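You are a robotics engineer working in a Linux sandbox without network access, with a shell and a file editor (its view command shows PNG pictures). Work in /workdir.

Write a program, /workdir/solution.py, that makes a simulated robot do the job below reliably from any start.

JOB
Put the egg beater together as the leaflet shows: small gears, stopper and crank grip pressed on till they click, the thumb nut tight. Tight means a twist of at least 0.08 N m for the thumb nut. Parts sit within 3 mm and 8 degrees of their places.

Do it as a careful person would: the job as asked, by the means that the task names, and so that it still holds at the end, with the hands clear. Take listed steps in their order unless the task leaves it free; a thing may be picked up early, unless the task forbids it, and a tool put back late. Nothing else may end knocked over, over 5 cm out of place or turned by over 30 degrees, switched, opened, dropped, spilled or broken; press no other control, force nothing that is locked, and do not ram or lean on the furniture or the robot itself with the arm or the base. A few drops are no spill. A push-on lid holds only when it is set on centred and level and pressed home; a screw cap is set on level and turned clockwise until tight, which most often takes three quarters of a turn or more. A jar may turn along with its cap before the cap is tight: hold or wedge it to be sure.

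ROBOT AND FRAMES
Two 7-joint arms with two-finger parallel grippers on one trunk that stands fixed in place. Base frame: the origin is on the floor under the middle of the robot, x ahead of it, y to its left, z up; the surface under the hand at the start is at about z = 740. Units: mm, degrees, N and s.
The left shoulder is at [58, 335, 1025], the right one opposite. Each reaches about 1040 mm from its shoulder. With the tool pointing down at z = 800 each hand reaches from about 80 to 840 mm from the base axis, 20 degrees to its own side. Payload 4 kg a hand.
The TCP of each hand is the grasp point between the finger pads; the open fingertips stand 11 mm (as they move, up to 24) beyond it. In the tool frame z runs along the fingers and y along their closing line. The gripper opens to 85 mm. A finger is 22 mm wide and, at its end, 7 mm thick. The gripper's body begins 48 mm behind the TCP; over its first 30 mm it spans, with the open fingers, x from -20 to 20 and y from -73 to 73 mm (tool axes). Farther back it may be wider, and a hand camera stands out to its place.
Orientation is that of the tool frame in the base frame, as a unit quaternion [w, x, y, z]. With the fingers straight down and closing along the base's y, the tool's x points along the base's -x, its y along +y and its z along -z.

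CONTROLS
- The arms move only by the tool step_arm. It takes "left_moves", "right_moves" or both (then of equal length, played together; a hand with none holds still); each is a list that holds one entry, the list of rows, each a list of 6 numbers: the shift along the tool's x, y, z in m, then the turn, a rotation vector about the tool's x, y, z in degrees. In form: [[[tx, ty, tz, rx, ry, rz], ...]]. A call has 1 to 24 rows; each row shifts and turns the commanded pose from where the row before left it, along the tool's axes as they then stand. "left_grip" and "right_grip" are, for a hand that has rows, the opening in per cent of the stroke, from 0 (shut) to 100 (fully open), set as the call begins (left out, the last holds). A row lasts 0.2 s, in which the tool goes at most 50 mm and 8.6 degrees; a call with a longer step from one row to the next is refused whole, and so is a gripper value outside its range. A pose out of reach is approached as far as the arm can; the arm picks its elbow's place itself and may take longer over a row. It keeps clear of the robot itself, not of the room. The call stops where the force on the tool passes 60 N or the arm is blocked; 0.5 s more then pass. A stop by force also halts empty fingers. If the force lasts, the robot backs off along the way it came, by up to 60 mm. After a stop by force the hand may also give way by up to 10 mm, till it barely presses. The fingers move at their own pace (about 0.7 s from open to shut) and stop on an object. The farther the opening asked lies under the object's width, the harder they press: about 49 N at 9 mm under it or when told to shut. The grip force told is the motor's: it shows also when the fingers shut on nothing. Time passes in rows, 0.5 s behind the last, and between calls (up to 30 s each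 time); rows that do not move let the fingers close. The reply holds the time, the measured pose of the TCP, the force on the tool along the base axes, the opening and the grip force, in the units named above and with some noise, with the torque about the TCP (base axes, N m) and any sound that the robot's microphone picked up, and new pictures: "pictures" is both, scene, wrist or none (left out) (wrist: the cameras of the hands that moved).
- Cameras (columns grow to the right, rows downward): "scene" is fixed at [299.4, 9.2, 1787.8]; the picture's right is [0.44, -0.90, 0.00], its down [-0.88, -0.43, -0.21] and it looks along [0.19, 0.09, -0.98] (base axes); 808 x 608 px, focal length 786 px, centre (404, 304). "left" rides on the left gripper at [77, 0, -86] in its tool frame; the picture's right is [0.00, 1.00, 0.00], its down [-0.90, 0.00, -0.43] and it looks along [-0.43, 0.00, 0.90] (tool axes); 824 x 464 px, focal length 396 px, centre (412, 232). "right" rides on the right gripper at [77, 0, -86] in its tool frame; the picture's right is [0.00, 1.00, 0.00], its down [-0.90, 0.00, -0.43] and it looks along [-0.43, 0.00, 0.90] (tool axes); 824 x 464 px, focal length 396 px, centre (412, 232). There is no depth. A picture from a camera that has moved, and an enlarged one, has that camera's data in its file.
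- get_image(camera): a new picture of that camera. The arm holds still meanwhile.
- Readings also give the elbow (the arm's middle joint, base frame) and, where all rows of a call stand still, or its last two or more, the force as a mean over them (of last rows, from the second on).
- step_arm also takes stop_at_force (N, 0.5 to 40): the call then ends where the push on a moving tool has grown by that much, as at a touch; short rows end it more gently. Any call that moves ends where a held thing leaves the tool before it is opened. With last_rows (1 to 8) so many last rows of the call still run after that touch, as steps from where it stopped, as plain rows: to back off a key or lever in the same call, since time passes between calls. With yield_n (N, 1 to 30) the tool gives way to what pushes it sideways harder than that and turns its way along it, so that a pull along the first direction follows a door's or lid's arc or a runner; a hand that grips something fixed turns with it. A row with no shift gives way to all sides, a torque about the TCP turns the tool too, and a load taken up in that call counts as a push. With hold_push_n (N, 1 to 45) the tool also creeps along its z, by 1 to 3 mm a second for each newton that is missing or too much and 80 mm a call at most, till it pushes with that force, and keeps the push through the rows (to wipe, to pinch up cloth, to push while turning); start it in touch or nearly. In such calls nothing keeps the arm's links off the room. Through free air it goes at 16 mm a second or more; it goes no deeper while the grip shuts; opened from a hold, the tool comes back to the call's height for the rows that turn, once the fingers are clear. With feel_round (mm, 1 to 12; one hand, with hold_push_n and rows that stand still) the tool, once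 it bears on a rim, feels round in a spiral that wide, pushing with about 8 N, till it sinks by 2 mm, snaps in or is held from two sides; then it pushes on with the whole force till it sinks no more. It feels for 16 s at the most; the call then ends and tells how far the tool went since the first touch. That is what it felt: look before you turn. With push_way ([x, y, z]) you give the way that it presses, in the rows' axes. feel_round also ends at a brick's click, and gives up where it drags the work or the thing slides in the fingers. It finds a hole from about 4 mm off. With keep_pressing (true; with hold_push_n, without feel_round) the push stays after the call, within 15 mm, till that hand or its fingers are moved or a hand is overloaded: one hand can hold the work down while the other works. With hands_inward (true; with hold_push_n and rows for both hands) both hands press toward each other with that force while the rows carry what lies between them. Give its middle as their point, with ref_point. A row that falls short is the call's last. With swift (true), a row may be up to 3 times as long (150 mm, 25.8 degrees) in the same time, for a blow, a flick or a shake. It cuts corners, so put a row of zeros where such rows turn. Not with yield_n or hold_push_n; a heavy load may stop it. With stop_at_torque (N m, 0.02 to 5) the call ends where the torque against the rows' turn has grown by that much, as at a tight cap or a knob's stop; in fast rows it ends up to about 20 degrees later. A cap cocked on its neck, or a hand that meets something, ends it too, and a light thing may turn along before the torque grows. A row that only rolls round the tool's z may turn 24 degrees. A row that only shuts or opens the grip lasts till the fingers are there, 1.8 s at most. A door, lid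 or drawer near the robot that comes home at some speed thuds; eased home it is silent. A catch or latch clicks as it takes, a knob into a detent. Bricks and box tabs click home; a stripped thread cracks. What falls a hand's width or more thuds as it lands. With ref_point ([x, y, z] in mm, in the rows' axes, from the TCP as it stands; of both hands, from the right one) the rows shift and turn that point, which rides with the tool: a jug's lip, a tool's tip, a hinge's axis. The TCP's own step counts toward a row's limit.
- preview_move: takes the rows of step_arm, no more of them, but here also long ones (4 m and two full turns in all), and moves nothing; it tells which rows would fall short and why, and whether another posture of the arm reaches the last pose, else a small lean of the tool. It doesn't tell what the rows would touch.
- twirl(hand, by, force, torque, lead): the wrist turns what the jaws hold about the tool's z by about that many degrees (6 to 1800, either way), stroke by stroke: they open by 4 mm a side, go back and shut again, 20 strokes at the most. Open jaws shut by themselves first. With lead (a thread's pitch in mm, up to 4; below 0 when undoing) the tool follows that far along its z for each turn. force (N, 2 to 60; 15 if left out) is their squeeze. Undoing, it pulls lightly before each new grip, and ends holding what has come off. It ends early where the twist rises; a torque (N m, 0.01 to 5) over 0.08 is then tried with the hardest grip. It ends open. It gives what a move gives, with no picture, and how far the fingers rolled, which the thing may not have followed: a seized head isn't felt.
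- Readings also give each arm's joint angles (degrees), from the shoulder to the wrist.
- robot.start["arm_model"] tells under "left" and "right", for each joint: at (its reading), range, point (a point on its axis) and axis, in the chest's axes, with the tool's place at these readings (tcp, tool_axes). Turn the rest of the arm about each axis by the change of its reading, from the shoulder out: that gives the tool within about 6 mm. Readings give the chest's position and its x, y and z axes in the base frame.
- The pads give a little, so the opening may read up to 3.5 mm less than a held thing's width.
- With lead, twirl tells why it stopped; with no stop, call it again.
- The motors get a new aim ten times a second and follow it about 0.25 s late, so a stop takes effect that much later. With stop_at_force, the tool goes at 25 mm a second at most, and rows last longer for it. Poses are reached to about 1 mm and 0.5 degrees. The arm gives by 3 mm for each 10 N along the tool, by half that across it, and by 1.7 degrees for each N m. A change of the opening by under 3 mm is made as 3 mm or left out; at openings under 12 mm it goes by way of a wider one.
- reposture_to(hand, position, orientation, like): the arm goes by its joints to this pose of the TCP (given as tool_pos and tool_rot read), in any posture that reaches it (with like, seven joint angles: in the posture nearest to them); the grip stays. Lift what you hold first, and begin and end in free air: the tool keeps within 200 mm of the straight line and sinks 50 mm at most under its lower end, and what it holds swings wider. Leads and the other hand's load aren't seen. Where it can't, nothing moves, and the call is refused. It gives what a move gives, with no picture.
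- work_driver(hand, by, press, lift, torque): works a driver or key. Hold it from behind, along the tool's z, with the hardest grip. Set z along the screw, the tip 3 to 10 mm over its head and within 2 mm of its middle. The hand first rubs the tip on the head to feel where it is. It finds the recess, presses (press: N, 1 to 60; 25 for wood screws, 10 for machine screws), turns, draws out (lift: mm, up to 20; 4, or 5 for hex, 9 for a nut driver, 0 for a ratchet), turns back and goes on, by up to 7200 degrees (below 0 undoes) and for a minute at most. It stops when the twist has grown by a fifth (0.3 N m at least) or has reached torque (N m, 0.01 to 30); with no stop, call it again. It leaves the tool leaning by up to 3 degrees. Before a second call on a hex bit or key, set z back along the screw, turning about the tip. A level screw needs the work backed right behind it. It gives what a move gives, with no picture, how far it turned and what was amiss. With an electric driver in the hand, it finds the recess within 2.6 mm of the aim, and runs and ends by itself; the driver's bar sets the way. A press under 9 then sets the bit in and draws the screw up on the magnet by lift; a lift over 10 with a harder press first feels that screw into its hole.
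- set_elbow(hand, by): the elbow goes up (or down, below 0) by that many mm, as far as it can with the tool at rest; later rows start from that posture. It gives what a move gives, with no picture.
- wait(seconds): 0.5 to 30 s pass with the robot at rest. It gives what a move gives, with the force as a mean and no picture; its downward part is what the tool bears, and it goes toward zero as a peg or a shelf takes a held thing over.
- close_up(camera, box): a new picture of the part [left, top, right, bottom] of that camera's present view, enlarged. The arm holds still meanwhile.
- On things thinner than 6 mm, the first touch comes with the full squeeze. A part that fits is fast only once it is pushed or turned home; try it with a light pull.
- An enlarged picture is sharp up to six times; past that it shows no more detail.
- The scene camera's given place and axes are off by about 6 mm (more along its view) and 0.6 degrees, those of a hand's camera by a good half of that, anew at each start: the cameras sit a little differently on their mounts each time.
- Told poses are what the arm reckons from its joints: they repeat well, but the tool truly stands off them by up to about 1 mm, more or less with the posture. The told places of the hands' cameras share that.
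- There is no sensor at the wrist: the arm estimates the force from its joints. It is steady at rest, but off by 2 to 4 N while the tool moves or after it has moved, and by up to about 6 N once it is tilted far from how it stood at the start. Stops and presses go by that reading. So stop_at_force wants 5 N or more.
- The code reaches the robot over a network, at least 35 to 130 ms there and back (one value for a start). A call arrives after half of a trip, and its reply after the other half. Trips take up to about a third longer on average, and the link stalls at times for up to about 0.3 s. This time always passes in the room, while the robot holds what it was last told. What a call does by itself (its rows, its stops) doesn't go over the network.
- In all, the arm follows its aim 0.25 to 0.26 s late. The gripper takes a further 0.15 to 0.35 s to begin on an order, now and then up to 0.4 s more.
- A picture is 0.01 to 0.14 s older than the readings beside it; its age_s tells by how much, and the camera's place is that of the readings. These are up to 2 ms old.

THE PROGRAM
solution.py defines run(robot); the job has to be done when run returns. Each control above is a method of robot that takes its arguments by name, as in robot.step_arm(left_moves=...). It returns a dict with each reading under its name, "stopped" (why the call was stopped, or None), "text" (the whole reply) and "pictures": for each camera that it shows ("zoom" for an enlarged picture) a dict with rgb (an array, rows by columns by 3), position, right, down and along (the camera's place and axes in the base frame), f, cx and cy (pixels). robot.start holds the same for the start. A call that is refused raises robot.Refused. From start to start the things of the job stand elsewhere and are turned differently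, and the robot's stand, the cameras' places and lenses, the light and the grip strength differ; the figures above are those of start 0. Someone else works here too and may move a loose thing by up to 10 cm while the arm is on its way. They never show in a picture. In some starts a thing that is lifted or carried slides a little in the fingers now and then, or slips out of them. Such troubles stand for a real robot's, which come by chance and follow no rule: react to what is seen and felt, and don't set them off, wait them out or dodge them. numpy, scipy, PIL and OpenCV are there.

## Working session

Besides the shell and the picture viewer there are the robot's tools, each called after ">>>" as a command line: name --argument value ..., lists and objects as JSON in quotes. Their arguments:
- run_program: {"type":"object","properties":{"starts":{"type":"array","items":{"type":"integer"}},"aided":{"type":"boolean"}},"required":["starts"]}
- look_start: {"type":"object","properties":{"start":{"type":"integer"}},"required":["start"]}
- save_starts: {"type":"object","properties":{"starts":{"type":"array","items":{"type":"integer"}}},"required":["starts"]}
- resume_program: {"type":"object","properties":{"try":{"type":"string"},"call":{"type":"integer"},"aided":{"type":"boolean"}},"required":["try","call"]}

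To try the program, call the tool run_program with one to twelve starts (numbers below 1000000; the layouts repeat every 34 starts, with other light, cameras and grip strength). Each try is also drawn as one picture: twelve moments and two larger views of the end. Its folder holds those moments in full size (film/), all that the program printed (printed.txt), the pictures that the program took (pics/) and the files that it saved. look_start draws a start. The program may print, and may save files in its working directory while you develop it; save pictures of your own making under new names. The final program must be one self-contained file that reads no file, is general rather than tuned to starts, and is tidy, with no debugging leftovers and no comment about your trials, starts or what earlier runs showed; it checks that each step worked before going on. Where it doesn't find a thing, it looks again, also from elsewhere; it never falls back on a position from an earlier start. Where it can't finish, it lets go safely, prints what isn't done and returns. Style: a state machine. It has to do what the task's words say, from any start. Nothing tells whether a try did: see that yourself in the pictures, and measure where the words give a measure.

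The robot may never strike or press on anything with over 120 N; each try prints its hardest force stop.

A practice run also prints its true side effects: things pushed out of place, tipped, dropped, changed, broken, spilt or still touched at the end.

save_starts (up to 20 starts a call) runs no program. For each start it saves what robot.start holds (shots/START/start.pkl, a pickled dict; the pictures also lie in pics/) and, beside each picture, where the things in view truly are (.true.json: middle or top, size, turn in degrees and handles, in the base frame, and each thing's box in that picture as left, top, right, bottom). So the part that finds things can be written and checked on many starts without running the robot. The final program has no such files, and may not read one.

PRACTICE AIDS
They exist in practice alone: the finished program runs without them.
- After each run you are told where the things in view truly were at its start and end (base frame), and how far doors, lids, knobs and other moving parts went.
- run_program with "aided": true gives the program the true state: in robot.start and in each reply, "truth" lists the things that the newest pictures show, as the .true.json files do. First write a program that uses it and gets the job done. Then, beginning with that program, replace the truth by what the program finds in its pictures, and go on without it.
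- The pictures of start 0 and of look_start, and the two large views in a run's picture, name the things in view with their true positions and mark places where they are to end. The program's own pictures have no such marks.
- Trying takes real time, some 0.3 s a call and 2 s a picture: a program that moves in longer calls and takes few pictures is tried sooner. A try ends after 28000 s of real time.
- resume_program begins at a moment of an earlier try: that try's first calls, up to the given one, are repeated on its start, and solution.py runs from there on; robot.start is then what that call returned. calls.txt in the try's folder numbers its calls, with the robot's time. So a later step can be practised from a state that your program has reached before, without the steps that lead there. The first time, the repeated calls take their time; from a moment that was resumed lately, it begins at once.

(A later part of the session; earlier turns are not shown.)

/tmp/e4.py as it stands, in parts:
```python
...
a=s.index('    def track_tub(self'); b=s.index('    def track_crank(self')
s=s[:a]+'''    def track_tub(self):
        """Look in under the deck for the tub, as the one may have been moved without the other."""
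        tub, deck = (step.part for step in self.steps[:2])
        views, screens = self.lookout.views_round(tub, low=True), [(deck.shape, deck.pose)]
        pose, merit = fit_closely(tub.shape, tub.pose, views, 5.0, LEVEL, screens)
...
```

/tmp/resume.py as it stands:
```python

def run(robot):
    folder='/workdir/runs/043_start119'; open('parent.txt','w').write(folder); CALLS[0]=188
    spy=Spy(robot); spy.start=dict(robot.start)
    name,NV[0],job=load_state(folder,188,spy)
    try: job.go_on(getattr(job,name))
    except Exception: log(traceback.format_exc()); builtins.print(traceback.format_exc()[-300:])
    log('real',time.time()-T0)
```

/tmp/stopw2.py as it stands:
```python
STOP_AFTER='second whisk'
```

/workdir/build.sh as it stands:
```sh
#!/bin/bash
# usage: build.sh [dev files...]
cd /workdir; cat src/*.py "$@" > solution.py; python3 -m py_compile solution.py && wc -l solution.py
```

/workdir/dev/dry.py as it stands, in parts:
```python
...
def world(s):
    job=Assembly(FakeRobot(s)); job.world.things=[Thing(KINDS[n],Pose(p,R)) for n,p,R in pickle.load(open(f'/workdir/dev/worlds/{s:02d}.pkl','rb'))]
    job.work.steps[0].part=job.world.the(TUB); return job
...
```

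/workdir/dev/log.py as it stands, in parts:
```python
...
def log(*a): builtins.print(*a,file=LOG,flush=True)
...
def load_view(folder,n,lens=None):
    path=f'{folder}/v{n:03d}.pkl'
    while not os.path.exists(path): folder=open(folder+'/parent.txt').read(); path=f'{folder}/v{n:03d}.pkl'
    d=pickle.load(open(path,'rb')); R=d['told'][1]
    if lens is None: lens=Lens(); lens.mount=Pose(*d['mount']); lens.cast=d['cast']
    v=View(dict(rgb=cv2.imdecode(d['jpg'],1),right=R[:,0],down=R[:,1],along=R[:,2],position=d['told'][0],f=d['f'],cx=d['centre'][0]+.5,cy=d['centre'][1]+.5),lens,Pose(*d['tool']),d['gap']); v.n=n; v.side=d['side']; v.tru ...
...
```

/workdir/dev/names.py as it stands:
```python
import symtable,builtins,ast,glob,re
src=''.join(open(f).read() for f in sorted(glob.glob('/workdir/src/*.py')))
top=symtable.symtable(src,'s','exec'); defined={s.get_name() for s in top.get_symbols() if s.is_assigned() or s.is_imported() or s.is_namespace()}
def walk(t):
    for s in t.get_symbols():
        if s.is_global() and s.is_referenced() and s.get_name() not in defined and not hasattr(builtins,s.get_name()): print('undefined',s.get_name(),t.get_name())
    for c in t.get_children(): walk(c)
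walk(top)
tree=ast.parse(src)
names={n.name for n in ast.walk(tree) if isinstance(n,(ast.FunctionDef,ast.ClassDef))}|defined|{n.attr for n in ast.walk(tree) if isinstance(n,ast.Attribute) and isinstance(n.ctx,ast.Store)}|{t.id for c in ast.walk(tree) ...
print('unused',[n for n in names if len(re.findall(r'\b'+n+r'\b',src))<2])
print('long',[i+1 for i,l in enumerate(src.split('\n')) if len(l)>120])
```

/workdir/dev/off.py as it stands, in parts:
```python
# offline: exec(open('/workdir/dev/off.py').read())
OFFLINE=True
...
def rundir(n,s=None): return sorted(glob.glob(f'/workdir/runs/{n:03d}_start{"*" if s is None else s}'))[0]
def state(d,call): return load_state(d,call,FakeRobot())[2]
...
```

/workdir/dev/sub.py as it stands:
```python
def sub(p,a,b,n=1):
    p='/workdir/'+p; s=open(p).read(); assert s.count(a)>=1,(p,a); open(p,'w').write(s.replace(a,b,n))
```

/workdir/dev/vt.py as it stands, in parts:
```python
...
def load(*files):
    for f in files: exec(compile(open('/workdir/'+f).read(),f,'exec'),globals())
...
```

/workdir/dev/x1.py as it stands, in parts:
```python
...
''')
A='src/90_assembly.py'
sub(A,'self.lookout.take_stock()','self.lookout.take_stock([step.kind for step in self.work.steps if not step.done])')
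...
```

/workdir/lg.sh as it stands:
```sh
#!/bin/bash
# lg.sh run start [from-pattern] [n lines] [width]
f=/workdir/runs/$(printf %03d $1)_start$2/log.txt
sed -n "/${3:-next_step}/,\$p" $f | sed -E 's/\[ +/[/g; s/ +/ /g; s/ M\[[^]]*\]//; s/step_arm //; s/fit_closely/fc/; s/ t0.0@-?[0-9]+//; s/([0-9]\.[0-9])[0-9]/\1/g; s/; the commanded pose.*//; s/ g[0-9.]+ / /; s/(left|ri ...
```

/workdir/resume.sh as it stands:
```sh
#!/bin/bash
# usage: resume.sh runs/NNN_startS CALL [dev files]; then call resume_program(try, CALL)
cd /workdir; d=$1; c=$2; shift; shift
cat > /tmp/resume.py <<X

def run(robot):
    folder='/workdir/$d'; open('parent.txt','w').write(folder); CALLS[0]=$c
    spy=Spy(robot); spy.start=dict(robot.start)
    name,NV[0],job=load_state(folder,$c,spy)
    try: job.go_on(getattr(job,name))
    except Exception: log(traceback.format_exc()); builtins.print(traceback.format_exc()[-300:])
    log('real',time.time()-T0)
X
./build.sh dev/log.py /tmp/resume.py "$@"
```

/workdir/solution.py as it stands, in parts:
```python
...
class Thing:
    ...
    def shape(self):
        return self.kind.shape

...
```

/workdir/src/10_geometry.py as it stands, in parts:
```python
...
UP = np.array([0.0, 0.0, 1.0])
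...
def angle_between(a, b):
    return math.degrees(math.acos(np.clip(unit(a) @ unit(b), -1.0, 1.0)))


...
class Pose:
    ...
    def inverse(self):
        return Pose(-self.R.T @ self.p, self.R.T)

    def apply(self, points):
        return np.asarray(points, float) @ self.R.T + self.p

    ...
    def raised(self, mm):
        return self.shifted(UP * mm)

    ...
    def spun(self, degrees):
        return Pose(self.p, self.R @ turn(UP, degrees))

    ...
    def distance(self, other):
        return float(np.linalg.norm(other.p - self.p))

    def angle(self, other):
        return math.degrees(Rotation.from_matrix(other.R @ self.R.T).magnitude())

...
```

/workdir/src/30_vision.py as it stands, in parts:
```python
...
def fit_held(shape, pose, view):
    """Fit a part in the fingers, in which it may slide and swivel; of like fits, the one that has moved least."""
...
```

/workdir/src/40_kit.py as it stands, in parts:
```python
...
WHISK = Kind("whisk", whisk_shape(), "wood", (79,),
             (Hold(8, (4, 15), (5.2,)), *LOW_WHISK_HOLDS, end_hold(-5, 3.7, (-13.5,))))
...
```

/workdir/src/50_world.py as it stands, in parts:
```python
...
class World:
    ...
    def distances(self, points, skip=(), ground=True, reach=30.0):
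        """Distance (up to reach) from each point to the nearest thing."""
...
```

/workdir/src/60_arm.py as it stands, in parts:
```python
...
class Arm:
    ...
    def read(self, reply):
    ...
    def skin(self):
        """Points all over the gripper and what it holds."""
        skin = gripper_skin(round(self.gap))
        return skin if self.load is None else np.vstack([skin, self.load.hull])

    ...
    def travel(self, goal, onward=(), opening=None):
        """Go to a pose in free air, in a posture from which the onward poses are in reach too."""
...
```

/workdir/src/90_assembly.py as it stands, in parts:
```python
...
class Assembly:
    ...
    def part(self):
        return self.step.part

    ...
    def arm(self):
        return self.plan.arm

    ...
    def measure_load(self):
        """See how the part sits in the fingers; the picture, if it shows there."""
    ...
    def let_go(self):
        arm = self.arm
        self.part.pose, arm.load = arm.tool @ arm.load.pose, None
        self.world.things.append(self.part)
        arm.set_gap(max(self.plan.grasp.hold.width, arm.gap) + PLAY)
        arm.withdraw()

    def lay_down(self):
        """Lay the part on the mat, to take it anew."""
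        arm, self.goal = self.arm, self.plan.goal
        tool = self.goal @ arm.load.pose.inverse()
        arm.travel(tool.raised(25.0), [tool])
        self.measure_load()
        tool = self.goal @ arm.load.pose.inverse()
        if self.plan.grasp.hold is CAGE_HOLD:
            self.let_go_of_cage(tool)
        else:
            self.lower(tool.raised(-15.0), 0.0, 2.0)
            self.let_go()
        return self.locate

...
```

```bash
cd /workdir && ./lg.sh 52 118 "==" 24 150; ./resume.sh runs/043_start119 188 /tmp/stopw2.py
```

```text
== pick @214 t99 second whisk in its hole right cost 8.7 w26bL60 relay True way [0. 0. 1.] tool-tilt 29
 #216 r {'g': 42.4} -> [810.5 -309.7 843.3] F[0.1 0.7 0.9] gap 36.8 
 fc whisk v53 f3 [837.3 -315.5 758.4] t139.2@57 y-56.3 d[0.0 0.0 -0. ] a1.8 ok 0.8
 #219 r {'stop_at_f': 9.0} -> [819.5 -329. 802.6] F[0.1 -1. -0.9] gap 36.8 
 #220 r {'g': 0.0} -> [819.3 -329. 802.4] F[0.3 -1.4 -0.7] gap 36.0 
== lay_down @221 t110 second whisk in its hole 
 fit_held whisk v54 [731.4 87.9 796.5] t80.0@93 y-179.2 d[-1.4 -1.5 0.2] a3.0 ok 0.9
 #226 r {'stop_at_f': 8.0} -> [734.1 41.6 799.8] F[1.1 3.3 0.4] gap 28.1 TOUCH 
 height 23.6
 #227 r {'stop_at_f': 8.0} -> [738. 40. 802.7] F[1.9 1.4 0.7] gap 28.1 TOUCH 
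 height 26.8
 #228 r {'stop_at_f': 12.0} -> [742.5 39.8 806.2] F[2.2 1.9 0.1] gap 28.1 TOUCH 
 height 30.1
 #229 r {'g': 44.8} -> [742.6 39.6 806.4] F[1.9 1.5 -0.1] gap 38.4 
 #231 r {'g': 0.0} -> [722.2 11.1 834.7] F[2.9 2.3 0.5] gap 0.0 
== locate @231 t142 second whisk in its hole 
 recognise whisk v55,56 0.7 [756.3 80.5 772. ] t79.3@90 y0.7
== pick @239 t156 second whisk in its hole left cost 3.0 w8L-30 relay False way [0. 0. 1.] tool-tilt 54
 #241 l {'g': 21.2} -> [742. 145.2 809.7] F[0.4 -1.7 0.4] gap 18.0 
 fc whisk v57 f3 [757.1 79.1 772.1] t79.3@90 y1.0 d[0.7 -1.3 0.1] a1.6 ok 0.5
 #244 l {'stop_at_f': 9.0} -> [754. 109.6 783.8] F[0.1 -1.3 -0.4] gap 18.0 
 #245 l {'g': 0.0} -> [754. 109.7 783.9] F[0.5 -1.8 0.1] gap 7.9 
== align @250 t179 second whisk in its hole 
 fit_held whisk v58 [645.6 -87.8 905.0] t1.4@-85 y-126.9 d[0.3 -0.5 3.4 ] a1.3 ok 0.7
2898 solution.py
```

>>> resume_program --try "runs/043_start119" --call 188 --aided true

```text
start 119: the program ran to its end; ended at 398 s after 56 calls; force stops 0; side effects: none; picture: runs/053_start119/film.png
truly, at the start (base frame, mm): beater tub middle [461.0, -40.0, 788.0], turned -2.0 degrees; gear deck middle [552.0, 264.0, 774.0], turned -71.0 degrees; whisk head middle [651.0, -241.0, 768.0], turned -84.0 degrees; whisk head middle [664.0, -5.0, 763.0], turned 52.0 degrees; crank wheel middle [371.0, 260.0, 764.0], turned -76.0 degrees; steel collar middle [425.0, 345.0, 751.0], turned -98.0 degrees; small gear middle [335.0, 44.0, 754.0], turned 120.0 degrees; small gear middle [509.0, -282.0, 754.0], turned 36.0 degrees; thumb nut middle [386.0, -130.0, 756.0], turned 25.0 degrees; crank grip middle [642.0, 78.0, 758.0], turned 19.0 degrees; filler stopper middle [423.0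, -255.0, 757.0], turned -88.0 degrees; egg beater board middle [495.0, 9.0, 744.0], turned -91.0 degrees; whisk stand middle [593.0, -227.0, 782.0], turned -91.0 degrees; red napkin middle [556.0, -472.0, 756.0], its own corners [[517.0, -500.0, 741.0], [461.0, -435.0, 741.0], [537.0, -376.0, 750.0], [666.0, -562.0, 741.0]], 27% lying open; egg beater leaflet middle [848.0, 118.0, 873.0], turned -90.0 degrees
truly, at the end (base frame, mm): beater tub middle [461.0, -40.0, 788.0], turned -2.0 degrees; gear deck middle [462.0, -40.0, 848.0], turned -3.0 degrees; whisk head middle [419.0, -38.0, 810.0], turned 54.0 degrees; whisk head middle [506.0, -42.0, 810.0], turned -150.0 degrees; crank wheel middle [371.0, 260.0, 764.0], turned -76.0 degrees; steel collar middle [425.0, 345.0, 751.0], turned -98.0 degrees; small gear middle [335.0, 44.0, 754.0], turned 120.0 degrees; small gear middle [509.0, -282.0, 754.0], turned 36.0 degrees; thumb nut middle [386.0, -130.0, 756.0], turned 25.0 degrees; crank grip middle [642.0, 78.0, 758.0], turned 19.0 degrees; filler stopper middle [423.0, -255.0, 757.0], turned -88.0 degrees; egg beater board middle [495.0, 9.0, 744.0], turned -91.0 degrees; whisk stand middle [594.0, -227.0, 782.0], turned -90.0 degrees; egg carrier middle [575.0, 675.0, 770.0], turned -90.0 degrees
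```

```bash
cd /workdir && ./lg.sh 53 119 "==" 24 150; cp v/final_2.py solution.py
```

```text
== pick @188 t210 second whisk in its hole right cost 7.3 w26bL-90 relay True way [0. 0. 1.] tool-tilt 23
 #190 r {'g': 42.4} -> [681. -260.9 821.3] F[-0.1 0.2 0.7] gap 36.4 
 fc whisk v45 f3 [630.8 -233.3 775.4 ] t69.3@162 y24.9 d[0.2 -0.6 -0.0] a1.8 ok 0.8
 #193 r {'stop_at_f': 9.0} -> [667.9 -249.7 779.2] F[-1.3 0.9 -0.8] gap 36.4 
 #194 r {'g': 0.0} -> [668.4 -250.7 779.6] F[-0.8 1.1 -0.6] gap 27.6 
== lay_down @195 t224 second whisk in its hole 
 fit_held whisk v46 [506.5 154.2 792.0] t68.0@91 y-35.8 d[-3.5 1.7 -2.5 ] a11.1 ok 0.7
 #200 r {'stop_at_f': 8.0} -> [514.1 113.5 798.9] F[0.1 1.4 -0.9] gap 27.6 
 #201 r {'g': 44.2} -> [514.6 113.3 799.3] F[-0.1 1. -0.8] gap 37.9 
 #203 r {'g': 0.0} -> [517.2 114.4 844.2] F[0.5 -0.2 -1.7] gap 0.0 
== locate @203 t245 second whisk in its hole 
 recognise whisk v47,48 0.8 [508.7 144.7 771.0] t81.9@91 y1.0
== pick @211 t260 second whisk in its hole left cost 2.8 w8L30 relay False way [0. 0. 1.] tool-tilt 52
 #213 l {'g': 21.2} -> [506.5 206.9 839.6] F[1.6 0.9 -1.1] gap 18.0 
 #214 l {'g': 21.2} -> [507.6 211.2 809.3] F[-1.1 -0.4 -0.7] gap 18.0 
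 fc whisk v49 f3 [508.7 144.4 771.4] t81.9@91 y1.0 d[0.0 -0.3 0.1] a0.0 ok 0.7
 #217 l {'stop_at_f': 9.0} -> [509.5 175.5 781.3] F[-1. 0.9 -0.4] gap 18.0 
 #218 l {'stop_at_f': 9.0} -> [508.3 175. 781.1] F[0.5 0.8 -0.9] gap 18.0 
 #219 l {'g': 0.0} -> [507.5 175. 781.9] F[-3. -0.2 -1.2] gap 7.6 
== align @224 t284 second whisk in its hole 
 fit_held whisk v50 [417.7 -36.8 902.3] t0.1@-28 y176.8 d[-0.1 0.1 -1.0] a0.1 ok 0.9
 fc deck v51 f3 [461.3 -39.6 833. ] y-2.7 d[-0.4 -0.5 0. ] a0.0 ok 0.8
 fit deck v51 f4 [461.4 -39.7 832.7] y-2.7 d[0.0 -0.0 -0.2] a0.0 ok 0.8
 height 64.6
```

```bash
cd /workdir && python3 - <<'E'
exec(open('/workdir/dev/off.py').read())
d=rundir(52,118); job=state(d,221); arm=job.arm; goal=job.plan.goal
tool=goal@arm.load.pose.inverse(); skin=job.plan.grasp.skin
def rep(n,t):
    pts=t.apply(skin); dd=job.world.distances(pts); k=dd.argmin()
    print(n,t.p,'tilt',round(angle_between(t.axis,-UP)),'clear',dd[k].round(1),'at',pts[k],'tool pt',skin[k])
rep('planned',tool); rep('planned+25',tool.raised(25))
v=load_view(d,54,arm.lens); held=v.tool@arm.load.pose
pose,m=fit_held(WHISK.shape,held,v); load=v.tool.inverse()@pose
t2=goal@load.inverse(); rep('corrected',t2); rep('corr+24',t2.raised(24)); print('turn',t2.angle(tool), 'seen',v.tool.angle(tool))
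E
sed -n '/^def fit_held/,/^def /p' src/*.py; sed -n '/^def resting/,/^def /p' src/*.py; ls runs/052_start118/film
```

```text
planned [731.69  40.72 776.62] tilt 41 clear 3.3 at [744.69  48.12 751.34] tool pt [-11.    13.    23.93]
planned+25 [731.69  40.72 801.62] tilt 41 clear 5.5 at [709.69 -65.48 833.85] tool pt [-59. -22. -94.]
corrected [719.3   45.83 756.97] tilt 114 clear -178.7 at [ 447.01 -118.47  561.35] tool pt [ -12.94  -48.3  -370.  ]
corr+24 [719.3   45.83 780.97] tilt 114 clear -154.7 at [ 447.01 -118.47  585.35] tool pt [ -12.94  -48.3  -370.  ]
turn 109.95924545810378 seen 0.2652309650558703
def fit_held(shape, pose, view):
    """Fit a part in the fingers, in which it may slide and swivel; of like fits, the one that has moved least."""
    swivel = np.concatenate([np.zeros(3), view.tool.R[:, 1]])
    freedom = np.column_stack([FREE[:, :3], swivel, (0, 0, 0, *pose.axis)])
    shifts = level_shifts(5, 5, 0.5) @ frame(pose.p - view.camera.p).T
    starts = scan(shape, [pose.nudged(swivel * angle) for angle in (0.0, -0.1, 0.1, -0.2, 0.2)], shifts, [view], 0.35)
    found = [fit_closely(shape, pose, [view], reach, freedom, tries=24) for reach in (2.0, 4.0, 8.0)]
    found += [fit_closely(shape, start, [view], 2.0, freedom) for start in starts]
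    return max(found, key=lambda result: result[1] - 0.01 * result[0].distance(pose)
               - 0.004 * angle_between(result[0].axis, pose.axis))


def calibrate(shape, pose, views):
def resting(shape, R, middle, floor):
    """The pose with that rotation whose middle is over a point and whose lowest point is on a floor."""
    p = np.array(middle, float) - R @ shape.middle
    p[2] = floor - (shape.hull @ R[2]).min()
    return Pose(p, R)


@functools.lru_cache(maxsize=None)
def attitudes(kind, tilts=None):
00_254s.png
01_272s.png
02_289s.png
03_305s.png
04_322s.png
05_342s.png
06_364s.png
07_386s.png
08_407s.png
09_430s.png
10_454s.png
11_464s.png
```

```bash
cd /workdir && cat > /tmp/spin.py <<'E'
exec(open('/workdir/dev/off.py').read())
import re
for d in sorted(glob.glob('/workdir/runs/04[35]_*')+glob.glob('/workdir/runs/05[123]_*')):
    t=open(d+'/log.txt').read(); out=[]
    for m in re.finditer(r'== lay_down @(\d+).*?\n(?:[^=].*\n)*?== locate @(\d+)',t):
        try: a=state(d,int(m[1])); b=state(d,int(m[2]))
        except Exception as e: continue
        arm=a.arm; planned=a.plan.goal@arm.load.pose.inverse()
        out.append(f"{a.part.kind.name.split()[-1]}:{planned.angle(b.arm.tool):.0f}")
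    if out: print(d[-12:],*out)
E
python3 /tmp/spin.py; sed -n '/^class Pose/,/^def /p' src/10_geometry.py | grep -A4 "def spun\|def angle"
python3 - <<'E'
exec(open('dev/sub.py').read())
sub('src/90_assembly.py','''        arm, self.goal = self.arm, self.plan.goal
        tool = self.goal @ arm.load.pose.inverse()
        arm.travel(tool.raised(25.0), [tool])
        self.measure_load()
        tool = self.goal''','''        arm = self.arm
        tool = self.plan.goal @ arm.load.pose.inverse()
        arm.travel(tool.raised(25.0), [tool])
        self.measure_load()
        self.goal = min((self.plan.goal.spun(spin) for spin in range(360)), key=self.part.pose.angle)
        tool = self.goal''')
E
sed -n '/def lay_down/,/# Putting/p' src/90_assembly.py; grep -n "load.pose.inverse()" src/*.py
```

```text
043_start102 whisk:2
043_start107 stopper:7 stopper:6 grip:3
043_start113 deck:0
043_start118 whisk:3 whisk:11
043_start127 whisk:3 grip:0
043_start128 whisk:2 grip:58 grip:0
043_start130 grip:0
043_start132 grip:9
043_start133 whisk:12 grip:5
045_start239 grip:3
045_start252 whisk:2
045_start253 whisk:0 stopper:1 stopper:4
045_start256 stopper:5
045_start259 whisk:2
045_start261 whisk:7 grip:18
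045_start262 whisk:6
051_start118 whisk:11 whisk:11
052_start118 whisk:33
053_start119 whisk:11
    def spun(self, degrees):
        return Pose(self.p, self.R @ turn(UP, degrees))

    def towards(self, other, share):
        vector = Rotation.from_matrix(other.R @ self.R.T).as_rotvec()
--
    def angle(self, other):
        return math.degrees(Rotation.from_matrix(other.R @ self.R.T).magnitude())

    @property
    def axis(self):
    def lay_down(self):
        """Lay the part on the mat, to take it anew."""
        arm = self.arm
        tool = self.plan.goal @ arm.load.pose.inverse()
        arm.travel(tool.raised(25.0), [tool])
        self.measure_load()
        self.goal = min((self.plan.goal.spun(spin) for spin in range(360)), key=self.part.pose.angle)
        tool = self.goal @ arm.load.pose.inverse()
        if self.plan.grasp.hold is CAGE_HOLD:
            self.let_go_of_cage(tool)
        else:
            self.lower(tool.raised(-15.0), 0.0, 2.0)
            self.let_go()
        return self.locate

    def let_go_of_cage(self, tool):
        """Open just short of the mat, as a push would turn the cage and wedge one of its loops on a finger."""
        self.lower(tool.raised(self.WIRE_ROOM), self.WIRE_ROOM, 2.0)
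        self.let_go()
        self.arm.set_gap(0.0)
        if self.arm.gap > 2.0:
            self.step.setbacks = self.MOST_SETBACKS + 1
            raise Trouble("a loop of the whisk is caught on a finger")

    # Putting the part in its place
src/75_planning.py:246:        costs = rate_tools(arm, [rest @ load.pose.inverse() for rest in rests], grasp.skin, (), 40.0)
src/90_assembly.py:167:            upright = self.work.seat(self.step, part.pose) @ arm.load.pose.inverse()
src/90_assembly.py:224:        tool = self.plan.goal @ arm.load.pose.inverse()
src/90_assembly.py:228:        tool = self.goal @ arm.load.pose.inverse()
src/90_assembly.py:249:        tool = self.work.seat(self.step, self.plan.goal) @ arm.load.pose.inverse()
src/90_assembly.py:268:        tool = self.goal @ arm.load.pose.inverse()
src/90_assembly.py:280:            tool = self.goal.shifted(probe * (1.3 + step.play)) @ arm.load.pose.inverse()
```

```bash
cd /workdir && grep -A3 "^def wrap" src/10_geometry.py; python3 - <<'E'
exec(open('dev/sub.py').read())
sub('src/90_assembly.py','''        arm = self.arm
        tool = self.plan.goal @ arm.load.pose.inverse()
        arm.travel(tool.raised(25.0), [tool])
        self.measure_load()
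        self.goal = min((self.plan.goal.spun(spin) for spin in range(360)), key=self.part.pose.angle)
        tool = self.goal''','''        arm, self.goal = self.arm, self.plan.goal
        tool = self.goal @ arm.load.pose.inverse()
        arm.travel(tool.raised(25.0), [tool])
        self.measure_load()
        tool = self.goal''')
import glob
f=[p for p in glob.glob('src/*.py') if 'def fit_held' in open(p).read()][0]
sub(f,'''    return max(found, key=lambda result: result[1] - 0.01 * result[0].distance(pose)
               - 0.004 * angle_between(result[0].axis, pose.axis))
''','''    best, merit = max(found, key=lambda result: result[1] - 0.01 * result[0].distance(pose)
                      - 0.004 * angle_between(result[0].axis, pose.axis))
    spins = range(0, 360, shape.spin_period or 1)
    return min((best.spun(spin) for spin in spins), key=pose.angle), merit
''')
E
python3 - <<'E'
exec(open('/workdir/dev/off.py').read())
import re,time
for run,s,c,n in ((52,118,221,54),):
    d=rundir(run,s); job=state(d,c); arm=job.arm; v=load_view(d,n,arm.lens); held=v.tool@arm.load.pose
    for _ in range(3):
        t=time.time(); pose,m=fit_held(WHISK.shape,held,v); print(round(pose.angle(held),1),round(m,2),round(time.time()-t,2))
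t=open(rundir(43,128)+'/log.txt').read()
for m in re.finditer(r'== lay_down @(\d+) t\d+ (.*)\n(?:.*\n)*?   fit_held .* v(\d+)',t):
    d=rundir(43,128); job=state(d,int(m[1])); arm=job.arm; v=load_view(d,int(m[3]),arm.lens); held=v.tool@arm.load.pose
    pose,mm=fit_held(job.part.shape,held,v); print(m[2],round(pose.angle(held),1),round(mm,2))
E
grep -n "fit_held" src/*.py; ./build.sh; python3 dev/names.py; cp solution.py v/final_3.py; diff v/final_2.py v/final_3.py
```

```text
def wrap(degrees, period=360.0):
    return (degrees + period / 2) % period - period / 2


3.0 0.91 1.99
3.0 0.91 2.26
3.0 0.91 2.13
first whisk in its hole  0.2 0.65
crank grip pressed on  11.0 0.86
crank grip pressed on  0.0 0.98
src/30_vision.py:308:def fit_held(shape, pose, view):
src/90_assembly.py:186:        pose, merit = fit_held(part.shape, part.pose, view)
2774 solution.py
unused ['__matmul__']
long []
641,642c641,644
<     return max(found, key=lambda result: result[1] - 0.01 * result[0].distance(pose)
<                - 0.004 * angle_between(result[0].axis, pose.axis))
---
>     best, merit = max(found, key=lambda result: result[1] - 0.01 * result[0].distance(pose)
>                       - 0.004 * angle_between(result[0].axis, pose.axis))
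>     spins = range(0, 360, shape.spin_period or 1)
>     return min((best.spun(spin) for spin in spins), key=pose.angle), merit
804c806,807
<     An endwise hold has the pads on the part's two ends instead, and its depths count from the axis.
---
>     An endwise hold has the pads on the part's two ends instead, and its depths count from the axis. A stretch that
>     is not quite round may be wider by a bulge.
812a816
>     bulge: float = 0.0
815c819
<         return self.width - 7.0 < gap < self.width + 3.0
---
>         return self.width - 7.0 < gap < self.width + self.bulge + 3.0
833a838
> CAGE_HOLD = Hold(26, (-50, -26), (-26, -36), (-90, -75, -60, 60, 75, 90), 2.5, from_below=True, bulge=10.0)
835,836c840
<                    Hold(48, (0, 3.7), (8.5,), penalty=3.0, from_below=True),
<                    Hold(26, (-50, -26), (-26, -36), (-90, -75, -60, 60, 75, 90), 2.5, from_below=True))
---
>                    Hold(48, (0, 3.7), (8.5,), penalty=3.0, from_below=True), CAGE_HOLD)
2226a2231
>     WIRE_ROOM = 6.0
2433c2438
<         arm.set_gap(self.plan.grasp.hold.width + PLAY)
---
>         arm.set_gap(max(self.plan.grasp.hold.width, arm.gap) + PLAY)
2442,2443c2447,2452
<         self.lower((self.goal @ arm.load.pose.inverse()).raised(-15.0), 0.0, 2.0)
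<         self.let_go()
---
>         tool = self.goal @ arm.load.pose.inverse()
>         if self.plan.grasp.hold is CAGE_HOLD:
>             self.let_go_of_cage(tool)
>         else:
>             self.lower(tool.raised(-15.0), 0.0, 2.0)
>             self.let_go()
2444a2454,2462
> 
>     def let_go_of_cage(self, tool):
>         """Open just short of the mat, as a push would turn the cage and wedge one of its loops on a finger."""
>         self.lower(tool.raised(self.WIRE_ROOM), self.WIRE_ROOM, 2.0)
>         self.let_go()
>         self.arm.set_gap(0.0)
>         if self.arm.gap > 2.0:
>             self.step.setbacks = self.MOST_SETBACKS + 1
>             raise Trouble("a loop of the whisk is caught on a finger")
```

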